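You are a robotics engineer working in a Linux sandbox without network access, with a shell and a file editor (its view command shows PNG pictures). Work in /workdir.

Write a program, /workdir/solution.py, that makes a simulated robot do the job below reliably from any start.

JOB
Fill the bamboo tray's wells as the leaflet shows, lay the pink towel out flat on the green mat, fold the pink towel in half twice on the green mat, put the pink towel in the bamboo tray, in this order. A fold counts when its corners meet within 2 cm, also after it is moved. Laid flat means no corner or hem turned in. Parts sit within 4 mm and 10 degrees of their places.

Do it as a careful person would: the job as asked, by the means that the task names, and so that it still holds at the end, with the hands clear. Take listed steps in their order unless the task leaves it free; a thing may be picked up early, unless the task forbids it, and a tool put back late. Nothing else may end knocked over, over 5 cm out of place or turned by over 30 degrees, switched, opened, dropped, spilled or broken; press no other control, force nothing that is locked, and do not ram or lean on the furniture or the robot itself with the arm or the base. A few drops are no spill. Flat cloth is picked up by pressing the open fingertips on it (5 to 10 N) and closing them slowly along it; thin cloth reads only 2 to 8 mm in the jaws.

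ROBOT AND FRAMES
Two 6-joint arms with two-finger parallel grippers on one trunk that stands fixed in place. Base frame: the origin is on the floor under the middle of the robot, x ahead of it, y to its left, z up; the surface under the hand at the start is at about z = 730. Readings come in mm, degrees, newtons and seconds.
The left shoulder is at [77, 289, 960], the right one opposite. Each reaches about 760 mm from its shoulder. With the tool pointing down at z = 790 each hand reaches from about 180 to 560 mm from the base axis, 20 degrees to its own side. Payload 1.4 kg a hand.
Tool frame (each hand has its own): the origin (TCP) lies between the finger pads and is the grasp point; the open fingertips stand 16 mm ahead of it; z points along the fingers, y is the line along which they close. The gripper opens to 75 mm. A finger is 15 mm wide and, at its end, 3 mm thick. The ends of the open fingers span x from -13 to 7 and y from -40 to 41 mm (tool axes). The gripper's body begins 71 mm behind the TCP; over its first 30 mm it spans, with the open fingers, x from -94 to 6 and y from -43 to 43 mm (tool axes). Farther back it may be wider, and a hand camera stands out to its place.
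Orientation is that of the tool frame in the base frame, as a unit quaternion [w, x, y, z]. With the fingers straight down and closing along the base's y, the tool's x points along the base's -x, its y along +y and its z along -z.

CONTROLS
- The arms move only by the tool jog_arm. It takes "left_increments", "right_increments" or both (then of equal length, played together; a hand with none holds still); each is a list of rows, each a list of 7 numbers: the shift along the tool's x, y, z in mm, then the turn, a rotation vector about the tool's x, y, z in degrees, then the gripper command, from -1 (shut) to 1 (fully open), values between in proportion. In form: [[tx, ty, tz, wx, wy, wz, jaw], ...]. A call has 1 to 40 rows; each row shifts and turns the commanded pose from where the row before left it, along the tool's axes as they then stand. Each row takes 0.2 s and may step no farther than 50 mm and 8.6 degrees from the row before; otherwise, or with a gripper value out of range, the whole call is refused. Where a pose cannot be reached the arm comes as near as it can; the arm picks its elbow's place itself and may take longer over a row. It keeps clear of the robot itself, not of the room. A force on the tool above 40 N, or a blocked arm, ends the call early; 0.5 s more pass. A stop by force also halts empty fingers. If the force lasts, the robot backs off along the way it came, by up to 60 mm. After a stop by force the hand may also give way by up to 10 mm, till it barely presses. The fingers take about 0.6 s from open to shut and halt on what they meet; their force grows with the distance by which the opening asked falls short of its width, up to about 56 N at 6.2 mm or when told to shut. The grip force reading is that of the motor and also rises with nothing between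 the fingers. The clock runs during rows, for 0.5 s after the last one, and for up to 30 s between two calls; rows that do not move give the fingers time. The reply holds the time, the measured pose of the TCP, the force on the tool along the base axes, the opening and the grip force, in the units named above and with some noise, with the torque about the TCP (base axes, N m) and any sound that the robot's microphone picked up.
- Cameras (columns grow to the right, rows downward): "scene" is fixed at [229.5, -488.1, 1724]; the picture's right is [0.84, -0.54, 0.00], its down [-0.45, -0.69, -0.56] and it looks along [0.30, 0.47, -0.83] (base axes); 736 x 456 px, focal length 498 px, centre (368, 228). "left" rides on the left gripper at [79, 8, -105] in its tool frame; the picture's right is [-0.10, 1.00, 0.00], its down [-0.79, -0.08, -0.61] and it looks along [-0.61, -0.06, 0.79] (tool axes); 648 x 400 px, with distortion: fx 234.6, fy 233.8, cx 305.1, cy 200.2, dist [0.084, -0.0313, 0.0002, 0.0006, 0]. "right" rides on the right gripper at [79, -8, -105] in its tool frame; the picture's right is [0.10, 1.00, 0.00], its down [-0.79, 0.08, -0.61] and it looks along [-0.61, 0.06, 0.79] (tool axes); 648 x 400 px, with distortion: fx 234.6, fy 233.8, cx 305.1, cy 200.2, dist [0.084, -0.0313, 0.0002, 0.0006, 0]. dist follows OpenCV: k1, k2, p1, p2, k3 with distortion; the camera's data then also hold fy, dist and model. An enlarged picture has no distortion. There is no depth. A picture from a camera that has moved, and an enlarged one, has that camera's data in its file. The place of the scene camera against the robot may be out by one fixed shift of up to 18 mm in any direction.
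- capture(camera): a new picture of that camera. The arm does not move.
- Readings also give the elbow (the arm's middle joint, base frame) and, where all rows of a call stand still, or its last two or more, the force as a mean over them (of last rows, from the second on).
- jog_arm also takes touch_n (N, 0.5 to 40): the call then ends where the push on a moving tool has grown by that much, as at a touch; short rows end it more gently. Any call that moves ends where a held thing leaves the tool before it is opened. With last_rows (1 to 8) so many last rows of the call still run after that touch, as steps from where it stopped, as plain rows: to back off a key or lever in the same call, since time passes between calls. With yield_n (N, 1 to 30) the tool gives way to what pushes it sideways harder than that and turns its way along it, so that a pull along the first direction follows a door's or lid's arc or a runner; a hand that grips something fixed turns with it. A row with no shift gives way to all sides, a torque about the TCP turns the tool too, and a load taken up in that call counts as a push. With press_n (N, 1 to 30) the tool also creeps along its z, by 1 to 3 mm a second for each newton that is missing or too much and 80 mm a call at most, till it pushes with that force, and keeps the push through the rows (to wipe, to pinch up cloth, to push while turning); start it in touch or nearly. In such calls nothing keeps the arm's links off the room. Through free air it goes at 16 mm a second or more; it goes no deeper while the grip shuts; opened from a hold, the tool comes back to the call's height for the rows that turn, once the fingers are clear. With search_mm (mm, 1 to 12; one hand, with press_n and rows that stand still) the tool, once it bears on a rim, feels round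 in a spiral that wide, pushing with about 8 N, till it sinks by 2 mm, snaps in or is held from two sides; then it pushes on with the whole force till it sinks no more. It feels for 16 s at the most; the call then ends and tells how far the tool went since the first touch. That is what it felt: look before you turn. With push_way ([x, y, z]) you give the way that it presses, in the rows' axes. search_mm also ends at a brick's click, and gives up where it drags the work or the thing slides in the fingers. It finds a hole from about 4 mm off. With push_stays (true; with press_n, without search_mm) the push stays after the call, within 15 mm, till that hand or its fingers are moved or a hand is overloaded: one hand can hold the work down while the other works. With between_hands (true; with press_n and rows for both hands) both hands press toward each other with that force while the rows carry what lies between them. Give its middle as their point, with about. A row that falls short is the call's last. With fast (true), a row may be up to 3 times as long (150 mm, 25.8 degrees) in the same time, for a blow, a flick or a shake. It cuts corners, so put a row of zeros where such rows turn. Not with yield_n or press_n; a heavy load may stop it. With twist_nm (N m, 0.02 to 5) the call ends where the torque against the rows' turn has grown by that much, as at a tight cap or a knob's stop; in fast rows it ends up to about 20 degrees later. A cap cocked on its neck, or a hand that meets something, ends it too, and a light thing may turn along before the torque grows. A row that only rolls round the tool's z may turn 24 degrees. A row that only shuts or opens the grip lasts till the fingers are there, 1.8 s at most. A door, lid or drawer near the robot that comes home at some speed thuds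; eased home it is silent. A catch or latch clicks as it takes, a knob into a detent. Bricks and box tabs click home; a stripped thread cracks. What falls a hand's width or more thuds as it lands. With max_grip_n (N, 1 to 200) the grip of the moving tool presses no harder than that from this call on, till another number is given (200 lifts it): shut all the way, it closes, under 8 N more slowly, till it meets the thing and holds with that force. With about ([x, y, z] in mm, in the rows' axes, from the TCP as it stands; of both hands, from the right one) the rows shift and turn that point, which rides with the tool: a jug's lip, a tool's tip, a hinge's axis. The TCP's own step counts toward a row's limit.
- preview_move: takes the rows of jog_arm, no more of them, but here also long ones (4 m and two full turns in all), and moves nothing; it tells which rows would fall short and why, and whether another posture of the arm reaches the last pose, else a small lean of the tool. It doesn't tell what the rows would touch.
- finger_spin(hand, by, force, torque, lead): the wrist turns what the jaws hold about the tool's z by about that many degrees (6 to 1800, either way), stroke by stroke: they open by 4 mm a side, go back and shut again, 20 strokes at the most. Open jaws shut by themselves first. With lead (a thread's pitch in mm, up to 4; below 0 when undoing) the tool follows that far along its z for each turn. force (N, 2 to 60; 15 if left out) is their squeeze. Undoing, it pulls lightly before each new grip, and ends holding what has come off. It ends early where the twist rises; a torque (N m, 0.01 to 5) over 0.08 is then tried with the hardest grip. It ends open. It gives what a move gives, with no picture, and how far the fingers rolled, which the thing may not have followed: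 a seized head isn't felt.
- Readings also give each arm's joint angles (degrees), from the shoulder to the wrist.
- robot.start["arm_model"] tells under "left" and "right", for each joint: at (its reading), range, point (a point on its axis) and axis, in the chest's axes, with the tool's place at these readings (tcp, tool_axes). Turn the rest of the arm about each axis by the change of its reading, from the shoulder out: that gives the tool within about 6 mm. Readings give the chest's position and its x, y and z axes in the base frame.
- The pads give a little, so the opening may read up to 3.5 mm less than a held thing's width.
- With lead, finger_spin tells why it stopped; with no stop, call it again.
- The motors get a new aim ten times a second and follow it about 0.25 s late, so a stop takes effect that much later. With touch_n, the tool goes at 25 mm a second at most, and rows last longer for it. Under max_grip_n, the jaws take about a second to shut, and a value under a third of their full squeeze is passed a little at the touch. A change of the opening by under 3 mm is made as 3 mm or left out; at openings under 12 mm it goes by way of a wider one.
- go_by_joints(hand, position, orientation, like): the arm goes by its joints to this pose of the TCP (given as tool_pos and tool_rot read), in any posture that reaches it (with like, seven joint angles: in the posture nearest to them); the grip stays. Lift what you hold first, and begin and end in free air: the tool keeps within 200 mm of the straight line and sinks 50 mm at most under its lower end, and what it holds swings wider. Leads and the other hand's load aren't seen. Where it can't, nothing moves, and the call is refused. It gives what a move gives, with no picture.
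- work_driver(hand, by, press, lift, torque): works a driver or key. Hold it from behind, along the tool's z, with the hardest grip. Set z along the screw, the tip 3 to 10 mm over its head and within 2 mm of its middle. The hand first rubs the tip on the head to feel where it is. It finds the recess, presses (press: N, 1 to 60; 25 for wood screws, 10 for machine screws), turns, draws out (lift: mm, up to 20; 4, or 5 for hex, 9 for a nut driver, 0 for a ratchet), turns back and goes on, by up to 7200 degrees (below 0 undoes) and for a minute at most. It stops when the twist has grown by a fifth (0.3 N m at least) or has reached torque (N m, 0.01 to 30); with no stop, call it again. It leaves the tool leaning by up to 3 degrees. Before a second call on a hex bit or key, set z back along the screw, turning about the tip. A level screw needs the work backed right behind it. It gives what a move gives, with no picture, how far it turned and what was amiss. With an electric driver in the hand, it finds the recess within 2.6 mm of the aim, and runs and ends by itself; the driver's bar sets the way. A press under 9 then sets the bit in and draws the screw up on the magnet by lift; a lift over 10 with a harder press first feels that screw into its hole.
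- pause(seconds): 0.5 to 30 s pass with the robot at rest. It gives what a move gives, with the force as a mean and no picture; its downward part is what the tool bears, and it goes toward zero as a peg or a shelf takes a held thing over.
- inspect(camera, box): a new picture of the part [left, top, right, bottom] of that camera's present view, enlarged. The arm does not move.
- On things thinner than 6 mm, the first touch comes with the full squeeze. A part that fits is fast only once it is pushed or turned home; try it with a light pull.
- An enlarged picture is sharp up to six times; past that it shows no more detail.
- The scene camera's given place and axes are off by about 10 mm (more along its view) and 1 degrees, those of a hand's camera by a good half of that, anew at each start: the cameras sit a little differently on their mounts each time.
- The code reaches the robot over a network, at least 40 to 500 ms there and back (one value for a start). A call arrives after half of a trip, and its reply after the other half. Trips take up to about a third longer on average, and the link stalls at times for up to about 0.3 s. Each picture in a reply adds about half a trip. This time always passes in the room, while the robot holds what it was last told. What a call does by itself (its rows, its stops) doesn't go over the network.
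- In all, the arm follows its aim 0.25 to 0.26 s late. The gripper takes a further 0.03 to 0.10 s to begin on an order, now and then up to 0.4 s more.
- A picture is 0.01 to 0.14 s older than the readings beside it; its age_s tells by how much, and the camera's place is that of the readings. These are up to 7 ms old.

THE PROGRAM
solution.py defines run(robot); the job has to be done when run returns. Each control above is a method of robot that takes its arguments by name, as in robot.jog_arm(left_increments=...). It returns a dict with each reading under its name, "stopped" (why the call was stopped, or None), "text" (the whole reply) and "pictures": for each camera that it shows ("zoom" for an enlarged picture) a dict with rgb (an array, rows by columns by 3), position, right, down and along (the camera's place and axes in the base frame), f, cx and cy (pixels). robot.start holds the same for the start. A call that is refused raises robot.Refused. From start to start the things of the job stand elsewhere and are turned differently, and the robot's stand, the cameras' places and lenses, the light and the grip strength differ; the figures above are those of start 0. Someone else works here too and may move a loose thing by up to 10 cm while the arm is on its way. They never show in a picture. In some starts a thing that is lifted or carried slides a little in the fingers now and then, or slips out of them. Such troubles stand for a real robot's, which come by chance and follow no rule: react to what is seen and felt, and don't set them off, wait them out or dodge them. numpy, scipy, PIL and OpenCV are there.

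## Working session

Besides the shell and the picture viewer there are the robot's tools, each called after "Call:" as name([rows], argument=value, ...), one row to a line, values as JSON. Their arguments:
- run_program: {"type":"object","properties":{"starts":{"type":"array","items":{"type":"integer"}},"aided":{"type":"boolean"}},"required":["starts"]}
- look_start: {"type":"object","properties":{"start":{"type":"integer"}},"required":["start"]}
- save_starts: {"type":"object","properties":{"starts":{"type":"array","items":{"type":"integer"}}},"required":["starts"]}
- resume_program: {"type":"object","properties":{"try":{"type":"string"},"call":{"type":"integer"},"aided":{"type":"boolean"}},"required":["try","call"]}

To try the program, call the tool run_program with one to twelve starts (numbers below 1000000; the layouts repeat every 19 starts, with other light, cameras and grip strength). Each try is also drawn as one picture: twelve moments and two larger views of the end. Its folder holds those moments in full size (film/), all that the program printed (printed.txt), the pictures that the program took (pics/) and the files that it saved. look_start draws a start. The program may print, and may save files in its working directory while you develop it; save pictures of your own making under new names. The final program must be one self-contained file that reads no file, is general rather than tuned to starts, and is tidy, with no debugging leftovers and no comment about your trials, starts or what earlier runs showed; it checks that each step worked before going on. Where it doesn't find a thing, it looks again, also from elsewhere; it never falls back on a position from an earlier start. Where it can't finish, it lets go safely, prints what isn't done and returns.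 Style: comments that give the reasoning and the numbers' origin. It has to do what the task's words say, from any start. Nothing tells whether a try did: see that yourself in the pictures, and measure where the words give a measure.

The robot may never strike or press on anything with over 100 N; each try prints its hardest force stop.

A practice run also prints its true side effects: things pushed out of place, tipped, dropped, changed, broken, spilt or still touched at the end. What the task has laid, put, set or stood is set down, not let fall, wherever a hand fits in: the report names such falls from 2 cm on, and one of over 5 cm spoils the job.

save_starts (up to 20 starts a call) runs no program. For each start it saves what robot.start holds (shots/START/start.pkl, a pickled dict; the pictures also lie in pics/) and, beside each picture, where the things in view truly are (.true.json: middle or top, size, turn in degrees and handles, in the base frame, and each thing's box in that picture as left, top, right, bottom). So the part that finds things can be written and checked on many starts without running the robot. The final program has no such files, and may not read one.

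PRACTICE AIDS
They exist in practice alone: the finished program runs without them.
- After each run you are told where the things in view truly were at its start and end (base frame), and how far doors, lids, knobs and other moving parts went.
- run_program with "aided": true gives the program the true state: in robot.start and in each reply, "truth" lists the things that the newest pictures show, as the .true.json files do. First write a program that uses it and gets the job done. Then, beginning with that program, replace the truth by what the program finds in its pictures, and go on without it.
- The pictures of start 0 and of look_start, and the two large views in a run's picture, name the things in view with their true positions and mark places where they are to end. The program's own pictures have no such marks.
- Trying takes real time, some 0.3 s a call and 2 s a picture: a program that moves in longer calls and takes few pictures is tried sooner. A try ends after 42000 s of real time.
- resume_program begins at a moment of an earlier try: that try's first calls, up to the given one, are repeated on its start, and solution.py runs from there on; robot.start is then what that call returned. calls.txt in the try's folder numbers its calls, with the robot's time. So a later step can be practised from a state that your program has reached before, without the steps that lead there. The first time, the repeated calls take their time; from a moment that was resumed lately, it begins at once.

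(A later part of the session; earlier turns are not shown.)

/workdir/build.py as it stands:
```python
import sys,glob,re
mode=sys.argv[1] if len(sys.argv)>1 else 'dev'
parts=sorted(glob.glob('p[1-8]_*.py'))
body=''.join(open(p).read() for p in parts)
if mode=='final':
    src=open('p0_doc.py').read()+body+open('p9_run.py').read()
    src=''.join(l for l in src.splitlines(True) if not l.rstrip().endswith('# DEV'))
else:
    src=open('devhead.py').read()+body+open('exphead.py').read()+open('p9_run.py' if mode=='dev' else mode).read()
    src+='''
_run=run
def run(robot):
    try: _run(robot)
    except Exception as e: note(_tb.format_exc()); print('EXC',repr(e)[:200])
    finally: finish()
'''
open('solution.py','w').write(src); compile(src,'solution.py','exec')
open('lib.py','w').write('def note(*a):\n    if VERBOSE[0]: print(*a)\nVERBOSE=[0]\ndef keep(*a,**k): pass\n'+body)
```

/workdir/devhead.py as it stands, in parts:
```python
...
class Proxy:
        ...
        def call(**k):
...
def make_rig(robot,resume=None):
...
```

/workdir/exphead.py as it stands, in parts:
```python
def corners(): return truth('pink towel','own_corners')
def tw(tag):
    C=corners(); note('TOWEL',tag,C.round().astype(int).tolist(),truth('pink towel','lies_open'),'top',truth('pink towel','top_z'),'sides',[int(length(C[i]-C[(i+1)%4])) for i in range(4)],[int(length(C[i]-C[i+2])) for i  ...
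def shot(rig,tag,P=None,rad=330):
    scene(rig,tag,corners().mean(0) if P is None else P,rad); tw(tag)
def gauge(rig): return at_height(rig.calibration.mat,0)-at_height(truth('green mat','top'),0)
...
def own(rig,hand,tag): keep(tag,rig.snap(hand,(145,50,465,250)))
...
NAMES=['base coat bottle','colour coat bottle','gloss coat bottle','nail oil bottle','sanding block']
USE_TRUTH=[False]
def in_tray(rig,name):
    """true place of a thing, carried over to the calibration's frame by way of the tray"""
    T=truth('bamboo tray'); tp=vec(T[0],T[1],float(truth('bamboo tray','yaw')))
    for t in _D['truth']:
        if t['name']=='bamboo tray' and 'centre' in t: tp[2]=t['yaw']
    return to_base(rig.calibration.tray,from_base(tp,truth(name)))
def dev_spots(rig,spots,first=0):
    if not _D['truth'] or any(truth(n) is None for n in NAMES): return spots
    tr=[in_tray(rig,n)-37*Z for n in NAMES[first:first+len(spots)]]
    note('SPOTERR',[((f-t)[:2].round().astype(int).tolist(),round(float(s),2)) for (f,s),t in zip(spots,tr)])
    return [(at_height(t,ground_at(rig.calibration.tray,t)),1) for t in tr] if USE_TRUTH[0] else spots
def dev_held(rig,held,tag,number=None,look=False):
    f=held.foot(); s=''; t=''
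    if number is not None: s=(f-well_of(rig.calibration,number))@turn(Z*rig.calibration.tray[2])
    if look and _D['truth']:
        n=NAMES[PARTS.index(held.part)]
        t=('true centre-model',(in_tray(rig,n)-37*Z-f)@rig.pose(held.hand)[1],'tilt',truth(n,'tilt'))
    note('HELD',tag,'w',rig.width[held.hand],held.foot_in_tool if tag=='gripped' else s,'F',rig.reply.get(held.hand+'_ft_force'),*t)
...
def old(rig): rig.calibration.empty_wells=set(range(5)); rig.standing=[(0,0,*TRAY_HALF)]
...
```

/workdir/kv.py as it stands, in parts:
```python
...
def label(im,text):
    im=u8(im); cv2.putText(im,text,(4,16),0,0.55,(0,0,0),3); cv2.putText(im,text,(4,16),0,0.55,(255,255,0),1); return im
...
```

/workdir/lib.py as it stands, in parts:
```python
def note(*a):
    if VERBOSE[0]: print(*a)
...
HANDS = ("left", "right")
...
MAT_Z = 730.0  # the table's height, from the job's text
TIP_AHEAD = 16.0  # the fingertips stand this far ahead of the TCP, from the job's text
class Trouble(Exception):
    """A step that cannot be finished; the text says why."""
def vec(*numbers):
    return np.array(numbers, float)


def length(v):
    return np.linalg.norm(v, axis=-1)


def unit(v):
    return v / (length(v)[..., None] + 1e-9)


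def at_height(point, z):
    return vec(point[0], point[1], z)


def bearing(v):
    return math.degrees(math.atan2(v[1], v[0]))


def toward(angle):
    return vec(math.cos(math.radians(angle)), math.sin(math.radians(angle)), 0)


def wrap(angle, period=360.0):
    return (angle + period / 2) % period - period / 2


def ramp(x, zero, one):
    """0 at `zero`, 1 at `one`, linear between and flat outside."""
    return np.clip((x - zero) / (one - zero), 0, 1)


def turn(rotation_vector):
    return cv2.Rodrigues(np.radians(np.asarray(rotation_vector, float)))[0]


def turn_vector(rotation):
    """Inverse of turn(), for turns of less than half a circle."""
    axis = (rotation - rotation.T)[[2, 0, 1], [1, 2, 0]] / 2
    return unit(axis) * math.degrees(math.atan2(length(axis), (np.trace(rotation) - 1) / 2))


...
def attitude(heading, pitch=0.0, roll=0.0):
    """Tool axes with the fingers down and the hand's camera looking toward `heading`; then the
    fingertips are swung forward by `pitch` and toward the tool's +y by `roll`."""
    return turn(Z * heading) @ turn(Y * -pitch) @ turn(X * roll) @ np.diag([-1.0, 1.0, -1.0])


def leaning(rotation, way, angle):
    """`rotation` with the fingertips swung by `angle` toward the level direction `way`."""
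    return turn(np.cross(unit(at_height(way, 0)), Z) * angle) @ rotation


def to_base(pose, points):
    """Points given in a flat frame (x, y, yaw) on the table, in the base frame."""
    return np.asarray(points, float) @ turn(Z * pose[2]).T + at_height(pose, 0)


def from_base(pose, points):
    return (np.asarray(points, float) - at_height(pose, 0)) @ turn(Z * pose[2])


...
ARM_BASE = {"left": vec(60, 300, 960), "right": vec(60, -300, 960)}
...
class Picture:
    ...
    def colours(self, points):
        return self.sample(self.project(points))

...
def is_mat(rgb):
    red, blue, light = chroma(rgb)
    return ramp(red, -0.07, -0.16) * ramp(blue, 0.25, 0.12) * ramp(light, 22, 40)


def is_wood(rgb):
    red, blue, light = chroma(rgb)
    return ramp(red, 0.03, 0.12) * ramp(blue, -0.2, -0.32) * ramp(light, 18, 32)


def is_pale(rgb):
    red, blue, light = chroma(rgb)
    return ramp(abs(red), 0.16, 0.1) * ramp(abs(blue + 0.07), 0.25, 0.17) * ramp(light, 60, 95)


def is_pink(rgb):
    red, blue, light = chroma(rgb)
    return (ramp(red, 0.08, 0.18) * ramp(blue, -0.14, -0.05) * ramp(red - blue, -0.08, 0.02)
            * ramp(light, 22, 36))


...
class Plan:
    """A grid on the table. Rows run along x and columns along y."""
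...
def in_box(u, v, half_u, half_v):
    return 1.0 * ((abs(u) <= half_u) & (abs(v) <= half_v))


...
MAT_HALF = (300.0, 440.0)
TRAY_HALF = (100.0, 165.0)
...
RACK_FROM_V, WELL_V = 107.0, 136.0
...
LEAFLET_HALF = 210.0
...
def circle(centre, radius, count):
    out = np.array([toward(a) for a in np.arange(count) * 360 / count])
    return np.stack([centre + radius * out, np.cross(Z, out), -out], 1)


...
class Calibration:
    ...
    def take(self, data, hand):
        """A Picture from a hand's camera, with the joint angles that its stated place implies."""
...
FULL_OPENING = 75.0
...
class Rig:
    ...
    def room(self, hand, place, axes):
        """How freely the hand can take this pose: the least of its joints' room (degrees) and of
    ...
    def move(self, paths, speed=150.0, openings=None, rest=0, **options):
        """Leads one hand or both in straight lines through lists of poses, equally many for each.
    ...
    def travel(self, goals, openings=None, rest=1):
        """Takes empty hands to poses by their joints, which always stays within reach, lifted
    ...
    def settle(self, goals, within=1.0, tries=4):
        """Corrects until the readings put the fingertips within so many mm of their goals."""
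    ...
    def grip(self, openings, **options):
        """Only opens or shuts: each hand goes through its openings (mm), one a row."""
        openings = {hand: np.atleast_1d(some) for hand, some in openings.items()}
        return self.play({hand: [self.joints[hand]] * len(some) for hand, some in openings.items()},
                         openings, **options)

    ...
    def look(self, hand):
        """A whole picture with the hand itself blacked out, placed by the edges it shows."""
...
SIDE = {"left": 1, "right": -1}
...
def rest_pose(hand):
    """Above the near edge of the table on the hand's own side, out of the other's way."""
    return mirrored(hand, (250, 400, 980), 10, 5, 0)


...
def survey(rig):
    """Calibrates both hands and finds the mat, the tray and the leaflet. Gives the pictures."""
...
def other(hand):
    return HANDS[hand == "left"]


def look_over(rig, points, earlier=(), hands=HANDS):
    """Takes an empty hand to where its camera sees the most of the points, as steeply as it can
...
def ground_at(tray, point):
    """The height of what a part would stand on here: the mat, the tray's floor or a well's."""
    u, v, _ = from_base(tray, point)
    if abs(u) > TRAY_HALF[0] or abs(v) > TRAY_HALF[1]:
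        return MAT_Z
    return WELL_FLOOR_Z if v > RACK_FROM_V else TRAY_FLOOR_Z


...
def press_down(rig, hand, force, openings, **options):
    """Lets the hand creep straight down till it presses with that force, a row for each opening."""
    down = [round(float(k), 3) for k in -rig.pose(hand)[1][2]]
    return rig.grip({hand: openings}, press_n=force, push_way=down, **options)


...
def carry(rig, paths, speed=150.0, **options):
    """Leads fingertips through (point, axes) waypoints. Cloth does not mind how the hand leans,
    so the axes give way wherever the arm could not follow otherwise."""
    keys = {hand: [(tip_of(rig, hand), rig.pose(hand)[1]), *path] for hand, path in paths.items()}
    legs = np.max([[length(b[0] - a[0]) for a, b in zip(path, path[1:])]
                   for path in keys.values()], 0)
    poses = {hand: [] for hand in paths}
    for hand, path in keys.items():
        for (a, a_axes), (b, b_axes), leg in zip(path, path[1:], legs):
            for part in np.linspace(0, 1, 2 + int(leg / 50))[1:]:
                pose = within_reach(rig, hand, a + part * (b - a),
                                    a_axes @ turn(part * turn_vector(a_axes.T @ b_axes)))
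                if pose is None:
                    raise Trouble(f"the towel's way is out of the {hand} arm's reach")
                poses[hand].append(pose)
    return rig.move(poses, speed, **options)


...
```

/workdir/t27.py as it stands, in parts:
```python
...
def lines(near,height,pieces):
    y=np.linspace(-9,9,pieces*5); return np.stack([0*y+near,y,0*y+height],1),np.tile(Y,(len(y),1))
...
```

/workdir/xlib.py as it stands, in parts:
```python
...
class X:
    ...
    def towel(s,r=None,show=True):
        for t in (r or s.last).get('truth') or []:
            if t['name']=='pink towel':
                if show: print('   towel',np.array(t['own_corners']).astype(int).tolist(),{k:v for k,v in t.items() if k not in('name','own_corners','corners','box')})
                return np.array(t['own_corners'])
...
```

Call:
resume_program(try="053_start15", call=124, aided=true)

```text
start 15: the program ran to its end; ended at 246 s after 16 calls; force stops 0; side effects: none; picture: runs/069_start15/film.png
truly, at the start (base frame, mm): base coat bottle middle [435.0, -405.0, 772.0], turned -90.0 degrees; colour coat bottle middle [370.0, -355.0, 772.0], turned -90.0 degrees; gloss coat bottle middle [305.0, -305.0, 772.0], turned -90.0 degrees; nail oil bottle middle [440.0, -305.0, 772.0], turned -90.0 degrees; sanding block middle [300.0, -403.0, 772.0], turned -90.0 degrees; pink towel middle [484.0, 207.0, 755.0], its own corners [[554.0, 289.0, 733.0], [438.0, 221.0, 733.0], [368.0, 155.0, 733.0], [628.0, 228.0, 733.0]], 26% lying open; green mat top [510.0, -35.0, 730.0], turned 90.0 degrees; bamboo tray top [373.0, -355.0, 735.0], turned -90.0 degrees; bamboo tray middle [400.0, -355.0, 743.0], turned -90.0 degrees; swatch stick middle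 [474.0, -568.0, 748.0], turned 89.0 degrees; swatch stick middle [508.0, -568.0, 748.0], turned 90.0 degrees
truly, at the end (base frame, mm): base coat bottle middle [435.0, -405.0, 772.0], turned -90.0 degrees; colour coat bottle middle [370.0, -355.0, 772.0], turned -90.0 degrees; gloss coat bottle middle [305.0, -305.0, 772.0], turned -90.0 degrees; nail oil bottle middle [440.0, -305.0, 772.0], turned -90.0 degrees; sanding block middle [300.0, -403.0, 772.0], turned -90.0 degrees; pink towel middle [335.0, 259.0, 742.0], its own corners [[386.0, 362.0, 733.0], [390.0, 353.0, 759.0], [396.0, 367.0, 746.0], [397.0, 361.0, 738.0]], 26% lying open; green mat top [510.0, -35.0, 730.0], turned 90.0 degrees; bamboo tray top [373.0, -355.0, 735.0], turned -90.0 degrees; bamboo tray middle [400.0, -355.0, 743.0], turned -90.0 degrees; swatch stick middle [474.0, -568.0, 748.0], turned 89.0 degrees; swatch stick middle [508.0, -568.0, 748.0], turned 90.0 degrees; swatch stick middle [541.0, -568.0, 748.0], turned 91.0 degrees; stick rest middle [560.0, -570.0, 737.0], turned -90.0 degrees; swatch stick middle [579.0, -568.0, 748.0], turned 89.0 degrees
```

```bash
cd /workdir && ./last 4 ' Q (pinched|down|away|free|rake0)|PINCH|Error|Trouble|VAR| W ' 110
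```

```text
== 066_start15
#125 0s VAR {'a': 26, 'rake': 26}
#129 226s PINCH left [-1.6  0.3  7.1] [-3.2  1.6  8. ] 7.8
#130 226s Q pinched (0, 0, 4) (-2, 10, 8) (-400, 9, 15) (-391, 5, 4) max 400 ref [390. 355.]
#134 234s Q down (0, 0, 4) (-2, 11, 9) (-64, 10, 49) (-69, 1, 40) max 69 ref [387. 362.]
#134 234s W 5.5 [ 1.5 -0.6 25.5]
#137 249s Q away (0, 0, 3) (-1, 10, 8) (1, 13, 14) (-11, 2, 21) max 16 ref [386. 365.]
#139 254s W [   2.2 -112.9   26.3]
#139 254s Q rake0 (0, 0, 3) (-1, 10, 8) (1, 13, 14) (-11, 2, 21) max 16 ref [386. 365.]
#143 262s Q free (0, 0, 3) (-1, 10, 8) (1, 14, 13) (-11, 2, 21) max 17 ref [386. 365.]
== 067_start15
#125 0s VAR {'a': 20, 'roll': 8}
#130 228s PINCH left [-0.8 -1.9  6.1] [-3.8  7.8  7.6] 7.4
#131 228s Q pinched (0, 0, 4) (-2, 10, 8) (-405, 8, 19) (-404, -6, 12) max 405 ref [390. 359.]
#135 237s Q down (0, 0, 4) (-1, 11, 9) (-44, 6, 46) (-66, -16, 43) max 70 ref [389. 360.]
#135 237s W 6.2 [ 0.5 -2.4 21.8]
#138 242s Q away (0, 0, 3) (-1, 10, 8) (-5, 12, 17) (-18, 5, 26) max 19 ref [386. 366.]
#140 245s Q free (0, 0, 3) (-1, 10, 8) (-5, 12, 17) (-18, 5, 26) max 19 ref [386. 366.]
== 068_start15
#125 0s VAR {'a': 38, 'o': 56, 'side': 60, 'rake': 26}
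#129 227s PINCH left [-1.8 -0.1  7. ] [-2.6 -1.8  7.2] 9.4
#130 227s Q pinched (0, 0, 4) (-2, 11, 8) (-380, 14, 10) (-381, 5, 3) max 381 ref [390. 347.]
#134 235s Q down (0, 0, 4) (-2, 10, 9) (-55, 8, 59) (-97, -7, 31) max 97 ref [388. 355.]
#134 235s W 7.8 [ 0.8 -1.1 26.6]
#137 241s Q away (0, 0, 3) (-2, 10, 8) (6, 13, 13) (-7, 7, 22) max 14 ref [387. 359.]
#139 246s W [   0.4 -112.5   25.6]
#139 246s Q rake0 (0, 0, 3) (-2, 10, 8) (6, 13, 13) (-7, 7, 22) max 14 ref [387. 359.]
#143 254s Q free (0, 0, 3) (-2, 10, 8) (6, 13, 13) (-7, 7, 22) max 14 ref [387. 359.]
== 069_start15
#125 0s VAR {'a': 15, 'o': 56, 'roll': 8}
#130 228s PINCH left [-1.2 -1.3  6.6] [-3.8  9.5  7.9] 9.0
#131 228s Q pinched (0, 0, 4) (-2, 11, 8) (-400, 9, 32) (-410, -8, 3) max 410 ref [390. 357.]
#135 237s Q down (0, 0, 4) (-1, 11, 8) (-27, 7, 46) (-60, -19, 40) max 66 ref [388. 353.]
#135 237s W 6.6 [ 0.2 -2.8 21.2]
#138 242s Q away (0, 0, 3) (-1, 11, 8) (5, 10, 16) (-9, 4, 29) max 15 ref [386. 362.]
#140 246s Q free (0, 0, 3) (-1, 11, 8) (5, 10, 16) (-9, 4, 29) max 15 ref [386. 362.]
```

```bash
cd /workdir
cp p5_towel.py old_p5.txt
cat > p5_towel.py <<'E'


# ---------------------------------------------------------------------------------------------
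# Seeing the towel
# ---------------------------------------------------------------------------------------------

TOWEL_LONG, TOWEL_SHORT = 418.0, 276.0  # measured on the towel lying flat
LAYER = 6.0  # what each layer adds to the folded towel's height

Tip = collections.namedtuple("Tip", "point inward angle sides square")


def sort_cloth(picture, points, mat):
    """Masks of the points that show the towel's pink, bare ground, glare on the mat (which only
    the towel is bright enough for), and anything at all."""
    view = picture.colours(points)
    u, v, _ = from_base(mat, points).transpose(2, 0, 1)
    glare = ((view[..., 0] > 240) & (view[..., 2] >= view[..., 1])
             & (in_box(u, v, MAT_HALF[0] - 15, MAT_HALF[1] - 15) > 0))
    pale = ndimage.binary_erosion((is_pale(view) > 0.7) & (is_pink(view) < 0.1) & ~glare,
                                  iterations=2)  # blurred edges are pale too, but thin
    bare = (is_mat(view) > 0.6) | (is_wood(view) > 0.8) | pale
    return np.array([is_pink(view) > 0.3, bare, glare, view.max(-1) > 8])


def evenly(line, step):
    """A closed line, smoothed a little and with its points `step` apart."""
    line = ndimage.gaussian_filter1d(line, 1.0, axis=0, mode="wrap")
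    line = np.vstack([line, line[:1]])
    along = np.r_[0, np.cumsum(length(np.diff(line, axis=0)))]
    return np.stack([np.interp(np.arange(0, along[-1], step), along, k) for k in line.T], 1)


class Cloth:
    """The towel's footprint at the height z: what some picture shows pink and none shows bare,
    so that several views carve away what a heap's height adds to each."""

    def __init__(self, pictures, mat, z):
        plan = Plan(mat[:2] - (350, 490), mat[:2] + (350, 490), 2)
        points = plan.points(z)
        pink, bare, glare, seen = np.any([sort_cloth(p, points, mat) for p in pictures], 0)
        labels, count = ndimage.label(ndimage.binary_opening((pink | glare) & ~bare, np.ones((3, 3))))
        self.area = 0.0
        if not count:
            return
        mask = labels == 1 + np.argmax(ndimage.sum(pink, labels, range(1, count + 1)))
        mask = ndimage.binary_fill_holes(ndimage.binary_closing(mask, np.ones((3, 3))))
        contour = max(cv2.findContours(np.uint8(mask), cv2.RETR_EXTERNAL, cv2.CHAIN_APPROX_NONE)[0],
                      key=len)[:, 0]
        self.area = mask.sum() * plan.cell**2
        self.whole = (ndimage.binary_dilation(mask, iterations=3) & ~mask & ~seen).sum() < 12
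        self.outline = evenly(points[contour[:, 1], contour[:, 0]], 2.0)
        self.z, self.mat = z, mat.copy()

    def tips(self):
        """Where the outline comes to a point, judged over 30 mm to either side."""
        line = self.outline
        before, after = (unit(np.roll(line, k, 0) - line) for k in (15, -15))
        inward = unit(before + after)
        angle = np.degrees(np.arccos(np.clip((before * after).sum(1), -1, 1)))
        winding = np.cross(line, np.roll(line, -1, 0))[:, 2].sum()
        angle[np.cross(after, before)[:, 2] * winding < 0] = 180  # a notch is no tip
        sharpest = (angle == ndimage.minimum_filter1d(angle, 21, mode="wrap")) & (angle < 140)
        tips = []
        for k in np.flatnonzero(sharpest):
            # A corner that lies out has two straight hems, 80 mm long at least, at a right angle.
            hems = [line.take(k + way * np.arange(5, 41), 0, mode="wrap") for way in (-1, 1)]
            sides = [unit(hem[-1] - hem[0]) for hem in hems]
            bow = max(abs(np.cross(hem - hem[0], side)[:, 2]).max() for hem, side in zip(hems, sides))
            square = ramp(abs(sides[0] @ sides[1]), 0.4, 0.15) * ramp(bow, 8, 3)
            tips.append(Tip(line[k], inward[k], angle[k], sides, square))
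        return tips

    def shift_seen(self, picture, point, radius):
        """How far off a picture from close by shows the outline around a point to be, the nearest
        parts counting most; None if no shift of up to 12 mm makes it fit."""
        plan = Plan(point[:2] - radius, point[:2] + radius + 0.5, 1)
        points = plan.points(self.z)
        pink, bare, _, _ = sort_cloth(picture, points, self.mat)
        votes = (1.0 * pink - bare) / (1 + (2.5 * length(plan.xy - point[:2]) / radius) ** 4)
        inside = np.full(np.array(votes.shape) + 24, -1, np.float32)
        cv2.fillPoly(inside, [np.int32((self.outline[:, :2] - plan.low + 12)[:, ::-1].round())], 1)
        misfit = (abs(votes).sum() - cv2.matchTemplate(inside, np.float32(votes), cv2.TM_CCORR)) / 2
        shifts = 12 - np.mgrid[:25, :25].transpose(1, 2, 0)
        best = np.unravel_index(np.argmin(misfit + 2 * length(shifts)), misfit.shape)
        note("shift", shifts[best], misfit[best] / radius, abs(votes).sum() / radius**2)  # DEV
        fits = misfit[best] < 9 * radius and abs(shifts[best]).max() < 12
        return vec(*shifts[best], 0) if fits else None


class Sheet:
    """The four straight sides that fit a Cloth's outline best. `along` is the direction of the
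    long ones that is nearest to a given way; `across` points to the right of it. corners[a][b]
    is at the end -along (a = 0) or +along (a = 1), and on the side -across or +across."""

    def __init__(self, cloth, way):
        _, (first, second), angle = cv2.minAreaRect(np.float32(cloth.outline[:, :2]))
        along = toward(angle + 90 * (second > first))
        along *= 1 if along @ way > 0 else -1
        axes = np.stack([along, np.cross(along, Z)])
        local = cloth.outline @ axes.T
        low, high = local.min(0), local.max(0)
        local, half = (local - (low + high) / 2), (high - low) / 2
        nearest = np.argmin(half - abs(local), 1)
        lines, self.waviness = {}, 0.0
        for k, side in itertools.product((0, 1), (0, 1)):
            some = local[(nearest == k) & ((local[:, k] > 0) == side) & (abs(local[:, 1 - k]) < half[1 - k] - 15)]
            lines[k, side] = np.polyfit(some[:, 1 - k], some[:, k], 1) if len(some) > 10 else vec(0, 0)
            self.waviness = max([self.waviness, *abs(np.polyval(lines[k, side], some[:, 1 - k]) - some[:, k])])
        self.corners = np.array([[((low + high) / 2 + np.linalg.solve(
            [[1, -lines[0, a][0]], [-lines[1, b][0], 1]], [lines[0, a][1], lines[1, b][1]])) @ axes + MAT_Z * Z
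            for b in (0, 1)] for a in (0, 1)])
        self.middle = self.corners.mean((0, 1))
        self.lengths = length(self.corners[1] - self.corners[0])
        self.widths = length(self.corners[:, 1] - self.corners[:, 0])
        self.along = unit((self.corners[1] - self.corners[0]).sum(0))
        self.across = np.cross(self.along, Z)
        # A corner that is turned in leaves a gap between the outline and where its sides meet.
        self.gaps = length((cloth.outline[:, None, None] - self.corners)[..., :2]).min(0)

    def measures(self, lengths, widths, gap):
        """Whether both long and both short sides lie within these bounds and no corner is missing."""
        return (all(lengths[0] < side < lengths[1] for side in self.lengths)
                and all(widths[0] < side < widths[1] for side in self.widths)
                and max(self.gaps.max(), self.waviness) < gap)


def long_hems(cloth):
    """Pairs of tips, the left one first, by how likely they are the ends of a long hem: about as
    far apart as that hem is long, and best of all square corners whose sides point at each other."""
    def likelihood(pair):
        way = pair[0].point - pair[1].point
        score = -max(TOWEL_LONG - 5 - length(way), 2.5 * (length(way) - TOWEL_LONG - 10), 0)
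        for tip in pair:
            aligned = max(abs(side @ unit(way)) for side in tip.sides)
            score += 60 * tip.square * ramp(aligned, 0.85, 0.97) - max(tip.angle - 100, 0)
        return score

    pairs = itertools.combinations(sorted(cloth.tips(), key=lambda tip: -tip.point[1]), 2)
    return sorted(((likelihood(pair), *pair) for pair in pairs), key=lambda entry: -entry[0])


def see_towel(rig, expected, layers=1):
    """Looks at the towel where it is expected, from at least two sides and until all of its
    outline has been seen. If it is not there, the whole mat is searched."""
    mat, pictures = rig.calibration.mat, []
    thirds = [to_base(mat, [(u - 60, v + dv, MAT_Z) for u in (-200, 0, 150) for dv in (-150, 150)])
              for v in (250, -250, 0)]
    for _ in range(7):
        pictures.append(look_over(rig, expected, pictures))
        cloth = Cloth(pictures, rig.calibration.mat, MAT_Z + min(layers * LAYER - 1, 16))
        if cloth.area > 0.08 * TOWEL_LONG * TOWEL_SHORT:
            expected = cloth.outline[::15]
            if cloth.whole and len(pictures) >= 2:
                keep("cloth", pictures[-1], outline=cloth.outline, tips=[tuple(t) for t in cloth.tips()], area=cloth.area)  # DEV
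                return cloth
        elif thirds:
            expected = thirds.pop(0)
    raise Trouble("the towel cannot be seen whole")
E
cat > p6_cloth.py <<'E'


# ---------------------------------------------------------------------------------------------
# Handling cloth. Places here are those of the point between the fingertips.
# ---------------------------------------------------------------------------------------------

TIP = vec(-3, 0, TIP_AHEAD)  # the middle of the fingers' ends, in tool axes
LEANS = sorted(np.arange(-40, 76, 2.5), key=abs)
HOVER = 100.0  # over the mat, and so over the parts in their wells


def tip_pose(point, axes):
    return point - axes @ TIP, axes


def tip_of(rig, hand):
    place, axes = rig.pose(hand)
    return place + axes @ TIP


def within_reach(rig, hand, point, axes):
    """The pose with the fingertips at the point, leaned away from the shoulder or toward it, and
    if need be turned, no more than the arm needs."""
    for swing in (0, -15, 15, -30, 30):
        for angle in LEANS:
            pose = tip_pose(point, leaning(turn(Z * swing) @ axes, point - ARM_BASE[hand], angle))
            if rig.room(hand, *pose) > 1:
                return pose
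    raise Trouble(f"the towel's way is out of the {hand} arm's reach")


def carry(rig, paths, speed, **options):
    """Leads fingertips through (point, axes) waypoints. Cloth does not mind how the hand leans,
    so the axes give way wherever the arm could not follow otherwise."""
    keys = {hand: [(tip_of(rig, hand), rig.pose(hand)[1]), *path] for hand, path in paths.items()}
    legs = np.max([[length(b[0] - a[0]) for a, b in zip(path, path[1:])]
                   for path in keys.values()], 0)
    poses = {hand: [within_reach(rig, hand, a + part * (b - a),
                                 a_axes @ turn(part * turn_vector(a_axes.T @ b_axes)))
                    for (a, a_axes), (b, b_axes), leg in zip(path, path[1:], legs)
                    for part in np.linspace(0, 1, 2 + int(leg / 50))[1:]]
             for hand, path in keys.items()}
    return rig.move(poses, speed, **options)


def holds_cloth(rig, *hands):
    """Empty jaws read 0 mm; a single hem in them reads 2 mm."""
    return all(1 < rig.width[hand] < 20 for hand in hands)


def bring(rig, paths, speed, **options):
    """carry() for hands that hold the towel. True if they arrived and still hold it."""
    return carry(rig, paths, speed, **options) and holds_cloth(rig, *paths)


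def raise_cloth(rig, hands, height):
    """Lifts what has just been pinched. Pressing leaves the command a degree or two off the hand,
    which would throw a long call off by a centimetre; this short one brings the two together."""
    return bring(rig, {hand: [(at_height(tip_of(rig, hand), MAT_Z + height), rig.pose(hand)[1])]
                       for hand in hands}, 70)


def let_go(rig, hands, opening=44):
    """Opens slowly and draws the fingers out along their length, so that the pinched ridge can
    unroll behind them; then rises clear."""
    rig.grip({hand: np.linspace(0, opening, 4)[1:].clip(min(rig.width[hand], opening)) for hand in hands})
    back = {hand: tip_of(rig, hand) - 45 * rig.pose(hand)[1][:, 2] + 15 * Z for hand in hands}
    carry(rig, {hand: [(back[hand], rig.pose(hand)[1])] for hand in hands}, 60)
    carry(rig, {hand: [(back[hand] + 75 * Z, rig.pose(hand)[1])] for hand in hands}, 150)


Pinch = collections.namedtuple("Pinch", "cost hand point axes")


def plan_pinch(rig, hand, point, heading, leeway=0, pitch=0, lean=0 * Z):
    """The tool axes nearest to this heading and pitch with which the hand can pinch at the point;
    the cost is how many degrees off they are, and infinite if there are none. Both fingertips
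    must bear, so the hand is only rolled by what `lean` (degrees along a way) asks for."""
    options = [(abs(swing) * 0.6 + abs(tilt - pitch), swing, tilt)
               for swing in range(-leeway, leeway + 1, 10) for tilt in range(-30, 41, 5)]
    for cost, swing, tilt in sorted(options):
        axes = leaning(attitude(heading + swing, tilt), lean, length(lean))
        if all(rig.room(hand, *tip_pose(at_height(point, MAT_Z + up), axes)) > 1 for up in (5, HOVER)):
            return Pinch(cost, hand, at_height(point, MAT_Z), axes)
    return Pinch(math.inf, hand, point, None)


def pinch(rig, cloth, plan, opening, force, radius):
    """Looks from close by whether the towel still lies as it did within `radius` of the planned
    point, presses the open fingertips on it and closes them slowly along it. Gives how far the
    towel lay off; None if it has been moved away or if the jaws stay empty."""
    _, hand, point, axes = plan
    rig.travel({hand: tip_pose(point + HOVER * Z, axes)}, {hand: FULL_OPENING}, rest=2)
    shift = cloth.shift_seen(rig.look(hand), point, radius)
    if shift is None:
        return None
    # A finger's end reaches 10 mm to either side of its middle, so pitch makes one edge lower.
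    above = tip_pose(point + shift + (22 + 10 * abs(axes[2, 0]) + opening / 2 * abs(axes[2, 1])) * Z, axes)
    rig.move({hand: [above]}, 120, {hand: opening})
    rig.settle({hand: above}, within=1.5, tries=2)
    dev_pinch(rig, hand, "above", point + shift)  # DEV
    press_down(rig, hand, force, [opening] * 12)
    dev_pinch(rig, hand, "pressed", point + shift)  # DEV
    # The ridge collapsing between the fingers can pass for a thing lost, which ends the call.
    openings = np.linspace(opening, 0, 9)[1:]
    while len(openings) and not press_down(rig, hand, force, openings):
        openings = openings[1:][openings[1:] < rig.width[hand] - 2]
    dev_pinch(rig, hand, "shut", point + shift)  # DEV
    return shift if holds_cloth(rig, hand) else None


def release(rig):
    """Ends a move that has not gone as planned: whatever is still held is lowered to the mat, and
    the hands let go and rise clear."""
    holding = [hand for hand in HANDS if holds_cloth(rig, hand)]
    if any(tip_of(rig, hand)[2] > MAT_Z + 45 for hand in holding):
        carry(rig, {hand: [(at_height(tip_of(rig, hand), MAT_Z + 40),
                            attitude(bearing(-rig.pose(hand)[1][:, 0])))] for hand in holding}, 100)
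    low = [hand for hand in HANDS if rig.width[hand] < 20 or tip_of(rig, hand)[2] < MAT_Z + 80]
    if low:
        let_go(rig, low)


# ---------------------------------------------------------------------------------------------
# Laying the towel out. The work frame has its origin under the middle of the flat towel's near
# hem, and the mat's axes.
# ---------------------------------------------------------------------------------------------

def tray_gap(rig, points):
    """The least distance of the points from the tray, in plan."""
    return length(np.maximum(abs(from_base(rig.calibration.tray, points)[:, :2]) - TRAY_HALF, 0)).min()


def footprint(work):
    return to_base(work, [(u, v, MAT_Z) for u in np.linspace(0, TOWEL_SHORT, 7)
                          for v in np.linspace(-TOWEL_LONG / 2, TOWEL_LONG / 2, 7)])


def work_frame(rig):
    """The near hem lies 25 mm inside the mat, and no nearer than x = 258, where a hand's camera
    would meet the robot's beam. With the middle at y = 145 the left hand reaches the towel's right
    end to fold it and the right hand its middle to take it away; the tray may force it leftward."""
    mat = rig.calibration.mat
    u, v, _ = from_base(mat, (258, 145, 0))
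    for v in np.arange(min(v, MAT_HALF[1] - 235), MAT_HALF[1] - 225, 5):
        work = to_base(mat, (max(u, 25 - MAT_HALF[0]), v, 0)) + mat[2] * Z
        if tray_gap(rig, footprint(work)) > 15:
            break
    return work


CORNER_INSET, CORNER_OPENING, CORNER_FORCE = 15, 44, 6  # a deeper pinch leaves the corner turned in


def plan_corner(rig, hand, tip):
    """A corner is pinched across its bisector. Facing the heap, the hand is pitched forward to
    keep the fingers' sloping backs off it."""
    point, heading = tip.point + CORNER_INSET * tip.inward, bearing(tip.inward)
    return min(plan_pinch(rig, hand, point, heading, 80, 20), plan_pinch(rig, hand, point, heading + 180, 80),
               key=lambda plan: plan.cost)


def tow(rig, cloth, plan, work):
    """Draws one corner along the mat's near edge toward the tray. That pulls the heap out and
    straightens the hem from this corner to the next."""
    hand = plan.hand
    rig.travel({other(hand): rest_pose(other(hand))})
    goals = to_base(work, [(35, v, MAT_Z) for v in range(-100, -330, -10)])
    goal = goals[0]
    for point in goals:
        if tray_gap(rig, [point]) < 35 or length(point - ARM_BASE[hand] * (1, 1, 0) - MAT_Z * Z) > 500:
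            break
        goal = point
        if length(point - plan.point) > 340:
            break
    axes = attitude(work[2] + 60, 15) if hand == "right" else attitude(work[2] + 35, 15)
    note("TOW", hand, plan.point, goal)  # DEV
    if (pinch(rig, cloth, plan, CORNER_OPENING, CORNER_FORCE, 60) is not None and raise_cloth(rig, [hand], 40)
            and bring(rig, {hand: [((plan.point + goal) / 2 + 60 * Z, axes), (goal + 45 * Z + 25 * Y, axes),
                                   (goal + 12 * Z, axes)]}, 130, rest=1)):
        let_go(rig, [hand], 36)


def spread(rig, cloth, plans, work):
    """Lifts the towel by the ends of a long hem, draws that hem taut, and lays the towel down
    toward the robot, dragging it a little so that it comes to lie smooth."""
    def way(span, stages):
        return {hand: [(to_base(work, (u, SIDE[hand] * span / 2, MAT_Z + z)),
                        attitude(work[2] - 40 * SIDE[hand], 15)) for u, z in stages] for hand in HANDS}

    def span():
        return length(tip_of(rig, "left") - tip_of(rig, "right"))

    # The hanging hem is to touch down as far out as the leaflet leaves room for.
    far = TOWEL_SHORT + 50
    while rig.leaflet is not None and far > TOWEL_SHORT and max(
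            u for u, v, _ in from_base(rig.leaflet, to_base(work, [(far, k, 0) for k in range(-210, 211, 30)]))
            .clip((-np.inf, -1e3, 0), (np.inf, 1e3, 0)) * 1 + 0 * Z) > -25:
        far -= 5
    rig.travel({"right": rest_pose("right")})
    if (all(pinch(rig, cloth, plan, CORNER_OPENING, CORNER_FORCE, 60) is not None for plan in plans)
            and raise_cloth(rig, HANDS, 50)
            and bring(rig, way(min(span(), 370), [(170, TOWEL_SHORT + 15)]), 150, rest=1)):
        carry(rig, way(TOWEL_LONG - 15, [(170, TOWEL_SHORT + 15)]), 25, touch_n=5)
        note("SPAN", span(), far, rig.width); tw("taut")  # DEV
        taut = span() - 6
        if (holds_cloth(rig, *HANDS) and bring(rig, way(taut, [(far, TOWEL_SHORT + 10)]), 130, rest=2)
                and bring(rig, way(taut, [(far - 50, 245), (110, 110), (45, 40), (12, 13)]), 130, rest=1)):
            tw("laid")  # DEV
            let_go(rig, HANDS, 36)


def lay_out(rig, cloth, work):
    """One move toward a flat towel: both hands spread it if they can take the ends of a long hem;
    otherwise one hand tows the corner that is easiest to take."""
    hems = long_hems(cloth)
    for score, left, right in hems[:4]:
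        way = left.point - right.point
        if score > hems[0][0] - 50 and length(way) > 320 and abs(bearing(way) - 90) < 60:
            plans = [plan_corner(rig, "left", left), plan_corner(rig, "right", right)]
            note("PAIR", score, left.point, right.point, [p.cost for p in plans])  # DEV
            if sum(plan.cost for plan in plans) < 100:
                return spread(rig, cloth, plans, work)
    ends = [tip for _, *pair in hems[:1] for tip in pair]
    plans = [(plan.cost + tip.point[0] / 5 + tip.point[1] / 5 + 100 * all(tip is not end for end in ends), plan)
             for tip in cloth.tips() for plan in (plan_corner(rig, hand, tip) for hand in HANDS)]
    cost, plan = min(plans, key=lambda entry: entry[0], default=(math.inf, None))
    if cost == math.inf:
        raise Trouble("no hand can reach a corner of the towel")
    return tow(rig, cloth, plan, work)


# ---------------------------------------------------------------------------------------------
# Folding it and putting it away
# ---------------------------------------------------------------------------------------------

def fold_along(rig, cloth, sheet, work):
    """The first fold. Each hand pinches the middle of a short hem; lifted, the halves hang side by
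    side, and they are laid down toward the robot. False if the hands cannot reach the hems."""
    # The far half ends on top, on the inside of the bend at the jaws, where it gains 9 mm on the
    # other; a pinch half of that farther out evens them up.
    ends = sheet.corners.mean(1) + 4.5 * sheet.across
    plans = [plan_pinch(rig, hand, end - 13 * SIDE[hand] * sheet.along, bearing(-SIDE[hand] * sheet.along))
             for hand, end in zip(HANDS, ends[::-1])]
    if max(plan.cost for plan in plans) == math.inf:
        return False
    rig.travel({"right": rest_pose("right")})
    if all(pinch(rig, cloth, plan, 50, 8, 260) is not None for plan in plans):
        span = length((tip_of(rig, "left") - tip_of(rig, "right"))[:2])

        def way(stages):
            return {hand: [(to_base(work, (u, SIDE[hand] * span / 2, MAT_Z + z)),
                            leaning(attitude(work[2] - 90 * SIDE[hand]), toward(work[2]), lean))
                           for u, z, lean in stages] for hand in HANDS}

        # The hems graze the mat at first, so that they trail instead of curling under.
        if (raise_cloth(rig, HANDS, 40) and raise_cloth(rig, HANDS, 160)
                and bring(rig, way([(235, 160, 0)]), 130, rest=2)
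                and bring(rig, way([(205, 138, 0), (115, 105, 0), (65, 62, 5), (35, 36, 9), (15, 12, 15)]), 110, rest=1)):
            let_go(rig, HANDS, 40)
    return True


FLAP_INSET, FLAP_OPENING, FLAP_SIDE = 31, 54, 55


def fold_across(rig, cloth, strip):
    """The second fold. The left hand pinches a ridge across both layers at the strip's right end
    and turns that end over onto the left one. False if it cannot reach."""
    along, across = strip.along, strip.across
    start, goal = strip.corners[:, 1] - FLAP_SIDE * across
    plan = plan_pinch(rig, "left", start + FLAP_INSET * along, bearing(across))
    if plan.cost == math.inf:
        return False
    rig.travel({"right": rest_pose("right")})
    shift = pinch(rig, cloth, plan, FLAP_OPENING, 10, 200)
    if shift is None:
        return True
    # Let go, the ridge and the flap beyond it unroll by their length less 9 mm that slipped under
    # the fingertips. The more the hand has leaned over, the less the two layers part in doing so:
    # 13 mm at 55 degrees, which is all that the gripper's body allows at the table.
    start = plan.point + shift
    goal = goal + shift - (FLAP_INSET + FLAP_OPENING / 2 - 9) * along - 2 * across
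    upright = attitude(bearing(across))

    def way(*stages):
        return {"left": [(start + part * (goal - start) + z * Z, leaning(upright, -along, lean))
                         for part, z, lean in stages]}

    if (bring(rig, {"left": [(start + 12 * along + 35 * Z, plan.axes)]}, 70)
            and bring(rig, way((0.2, 88, 16), (0.45, 110, 38), (0.75, 82, 55), (0.9, 49, 55)), 100)
            and bring(rig, way((1, 23, 55)), 60, rest=1)):
        note("W", rig.width["left"], tip_of(rig, "left") - goal); dev_quad("down", along)  # DEV
        let_go(rig, ["left"])
    return True


def plan_packet(rig, hand, packet):
    """The packet is taken by the middle of its second crease: one fingertip on top of it, and the
    other, by a lean of 12 degrees, down on the mat before it."""
    return plan_pinch(rig, hand, packet.corners[0].mean(0) + 20 * packet.along, bearing(packet.across),
                      lean=12 * packet.along)


def drag_packet(rig, cloth, packet, plan, goal, heading):
    """Draws the packet, crease first, until its middle is at `goal` and it heads that way. Hanging
    free, its layers would slide; so the crease is only raised by 110 mm and the hems stay on the
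    ground, where they follow like a short trailer that pivots 75 mm behind the hand."""
    hand, first = plan.hand, bearing(-packet.along)
    rig.travel({other(hand): rest_pose(other(hand))})
    if pinch(rig, cloth, plan, 64, 8, 200) is None or not raise_cloth(rig, [hand], 35):
        return False

    def stage(pivot, angle, ahead=75, z=110):
        return (at_height(pivot + ahead * toward(angle), MAT_Z + z),
                leaning(attitude(angle + 90), -toward(angle), 12))

    start, end = tip_of(rig, hand) - 55 * toward(first), goal - 74 * toward(heading)
    course = first + wrap(bearing(end - start) - first) * ramp(length((end - start)[:2]), 40, 120)
    heading = course + wrap(heading - course)
    way = [stage(start, first), stage(start + 0.3 * (end - start), course)]
    way += [stage(end, angle) for angle in np.linspace(course, heading, 2 + int(abs(heading - course) / 20))]
    floor = ground_at(rig.calibration.tray, goal) - MAT_Z
    # Laid down, the packet's middle is 64 mm behind the fingertips.
    if (bring(rig, {hand: way}, 100)
            and bring(rig, {hand: [stage(end, heading, 112, 62), stage(end, heading, 138, floor + 16)]}, 70, rest=1)):
        dev_quad("set down", -toward(heading))  # DEV
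        let_go(rig, [hand])
        return True
    return False


def in_tray(rig, cloth):
    u, v, _ = from_base(rig.calibration.tray, cloth.outline).T
    return max(abs(u).max() - TRAY_HALF[0], -v.min() - TRAY_HALF[1], v.max() - RACK_FROM_V - 10) < 0


def fold_towel(rig, expected):
    """Lays the towel out, folds it twice and puts it in the tray. It is looked at after every move,
    and its outline tells whether to go on, to try that move again, or to begin anew."""
    # Bounds of the long and the short sides and of a corner's gap after each step. A fold that is
    # 2 cm off makes the outline 1 cm larger.
    shapes = (((404, 430), (263, 288), 11), ((395, 430), (122, 150), 18), ((190, 222), (122, 160), 25))
    done, way = 0, Y
    for _ in range(18):
        cloth = see_towel(rig, expected, 2**done)
        sheet, work = Sheet(cloth, way), work_frame(rig)
        dev_sheet(rig, done, cloth, sheet)  # DEV
        if done < 3 and sheet.measures(*shapes[done]):
            done += 1
        elif done and not sheet.measures(*shapes[done - 1]):
            done = 0
        expected, way = footprint(work), Y
        if done == 3:
            if in_tray(rig, cloth):
                return
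            plan, tray = plan_packet(rig, "right", sheet), rig.calibration.tray
            goal, heading = to_base(tray, (0, -16, MAT_Z)), tray[2] + 90
            if plan.cost == math.inf:  # the left hand first brings it within the right one's reach
                plan, goal, heading = plan_packet(rig, "left", sheet), vec(work[0] + 80, 210, MAT_Z), -90
            if plan.cost == math.inf:
                raise Trouble("no hand can reach the folded towel")
            moved = drag_packet(rig, cloth, sheet, plan, goal, heading)
            way = -toward(heading) if moved else sheet.along
            expected = circle(goal if moved else sheet.middle, 130, 12)[:, 0]
        elif done == 2 and fold_across(rig, cloth, sheet):
            expected = circle(sheet.middle + 100 * sheet.along, 130, 12)[:, 0]
        elif done == 1 and fold_along(rig, cloth, sheet, work):
            expected = expected[:28]
        else:
            done = 0
            lay_out(rig, cloth, work)
        release(rig)
    raise Trouble("the towel does not come to lie as it should")
E
python - <<'E'
import re
s=open('/workdir/p6_cloth.py').read()
a=s.index("    far = TOWEL_SHORT + 50\n"); b=s.index('    rig.travel({"right": rest_pose("right")})\n    if (all(pinch(rig, cloth, plan, CORNER')
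s=s[:a]+'''    far = TOWEL_SHORT + 50
    if rig.leaflet is not None:
        foot = from_base(work, to_base(rig.leaflet, [(0, v, 0) for v in np.linspace(-1, 1, 15) * LEAFLET_HALF]))
        far = max(TOWEL_SHORT, min([far] + [u - 25 for u, v, _ in foot if abs(v) < TOWEL_LONG / 2 + 30]))
'''+s[b:]
open('/workdir/p6_cloth.py','w').write(s)
s=open('/workdir/exphead.py').read()
keep=[]
for m in re.split(r'(?m)^(?=def |NAMES|USE_TRUTH)',s):
    name=re.match(r'(?:def )?(\w+)',m).group(1) if m.strip() else ''
    if name in('corners','tw','shot','gauge','own','park','NAMES','USE_TRUTH','in_tray','dev_spots','dev_held','variant','old','quad'): keep.append(m)
open('/workdir/old_exphead.txt','w').write(s)
s=''.join(keep).replace('in_tray(','dev_in_tray(')
s=s.replace("def tw(tag):\n","def tw(tag):\n    if not _D['truth']: return\n")
s+='''def dev_quad(tag,way):
    if not _D['truth']: return
    C=corners(); o=np.argsort(C[:,2]); s=np.cross(way,Z); P=C[:,:2]; mx=max(length(P[i]-P[j]) for i in range(4) for j in range(4))
    note('Q',tag,*[(int(round((C[k]-C[o[0]])@way)),int(round((C[k]-C[o[0]])@s)),int(C[k][2]-730)) for k in o],'max',int(round(mx)))
def dev_pinch(rig,hand,tag,p):
    s=''
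    if _D['truth'] and tag!='above':
        C=corners()+gauge(rig); t=tip_of(rig,hand); k=np.argmin(length(C-t)); A=rig.pose(hand)[1]; h=unit(at_height(-A[:,0],0)); s=f'corner{k} '+str(vec((C[k]-t)@h,(C[k]-t)@np.cross(Z,h),C[k][2]-730).round())
    if tag!='above': note('PINCH',hand,tag,tip_of(rig,hand)-p,'w',rig.width[hand],s)
    if tag=='shut': own(rig,hand,'shut')
def dev_sheet(rig,done,cloth,sh):
    note('SHEET',done,'area',int(cloth.area/1000),'L',sh.lengths.round(),'W',sh.widths.round(),'gaps',sh.gaps.ravel().round(),'wav',round(float(sh.waviness),1),'mid',sh.middle[:2].round(),'dir',round(bearing(sh.along)))
    if not _D['truth']: return
    tw('seen'); C=corners()
    if done==1:
        for k in np.argsort(C[:,2])[:4]:
            j=min((j for j in range(4) if j!=k),key=lambda j:length(C[j]-C[k]))
            if (C[j][2],j)>(C[k][2],k): note('F1',round(float((C[j]-C[k])@sh.along)),round(float((C[j]-C[k])@sh.across)))
    if done>=2: dev_quad('seen',sh.along)
'''
open('/workdir/exphead.py','w').write(s)
E
cat > exp.py <<'E'
def run(robot):
    rig=make_rig(robot); pics=survey(rig); old(rig)
    fold_towel(rig,Cloth(pics,rig.calibration.mat,735).outline[::15])
E
sed -i 's/^def fold_towel(rig, expected):/def fold_towel(rig, expected, stop=4):/; s/^        expected, way = footprint(work), Y$/        if done >= stop: return  # DEV\n&/' p6_cloth.py; sed -i 's/::15\])$/::15],3)/' exp.py; python build.py exp.py; python -c "import lib"
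```

```text
(no output)
```

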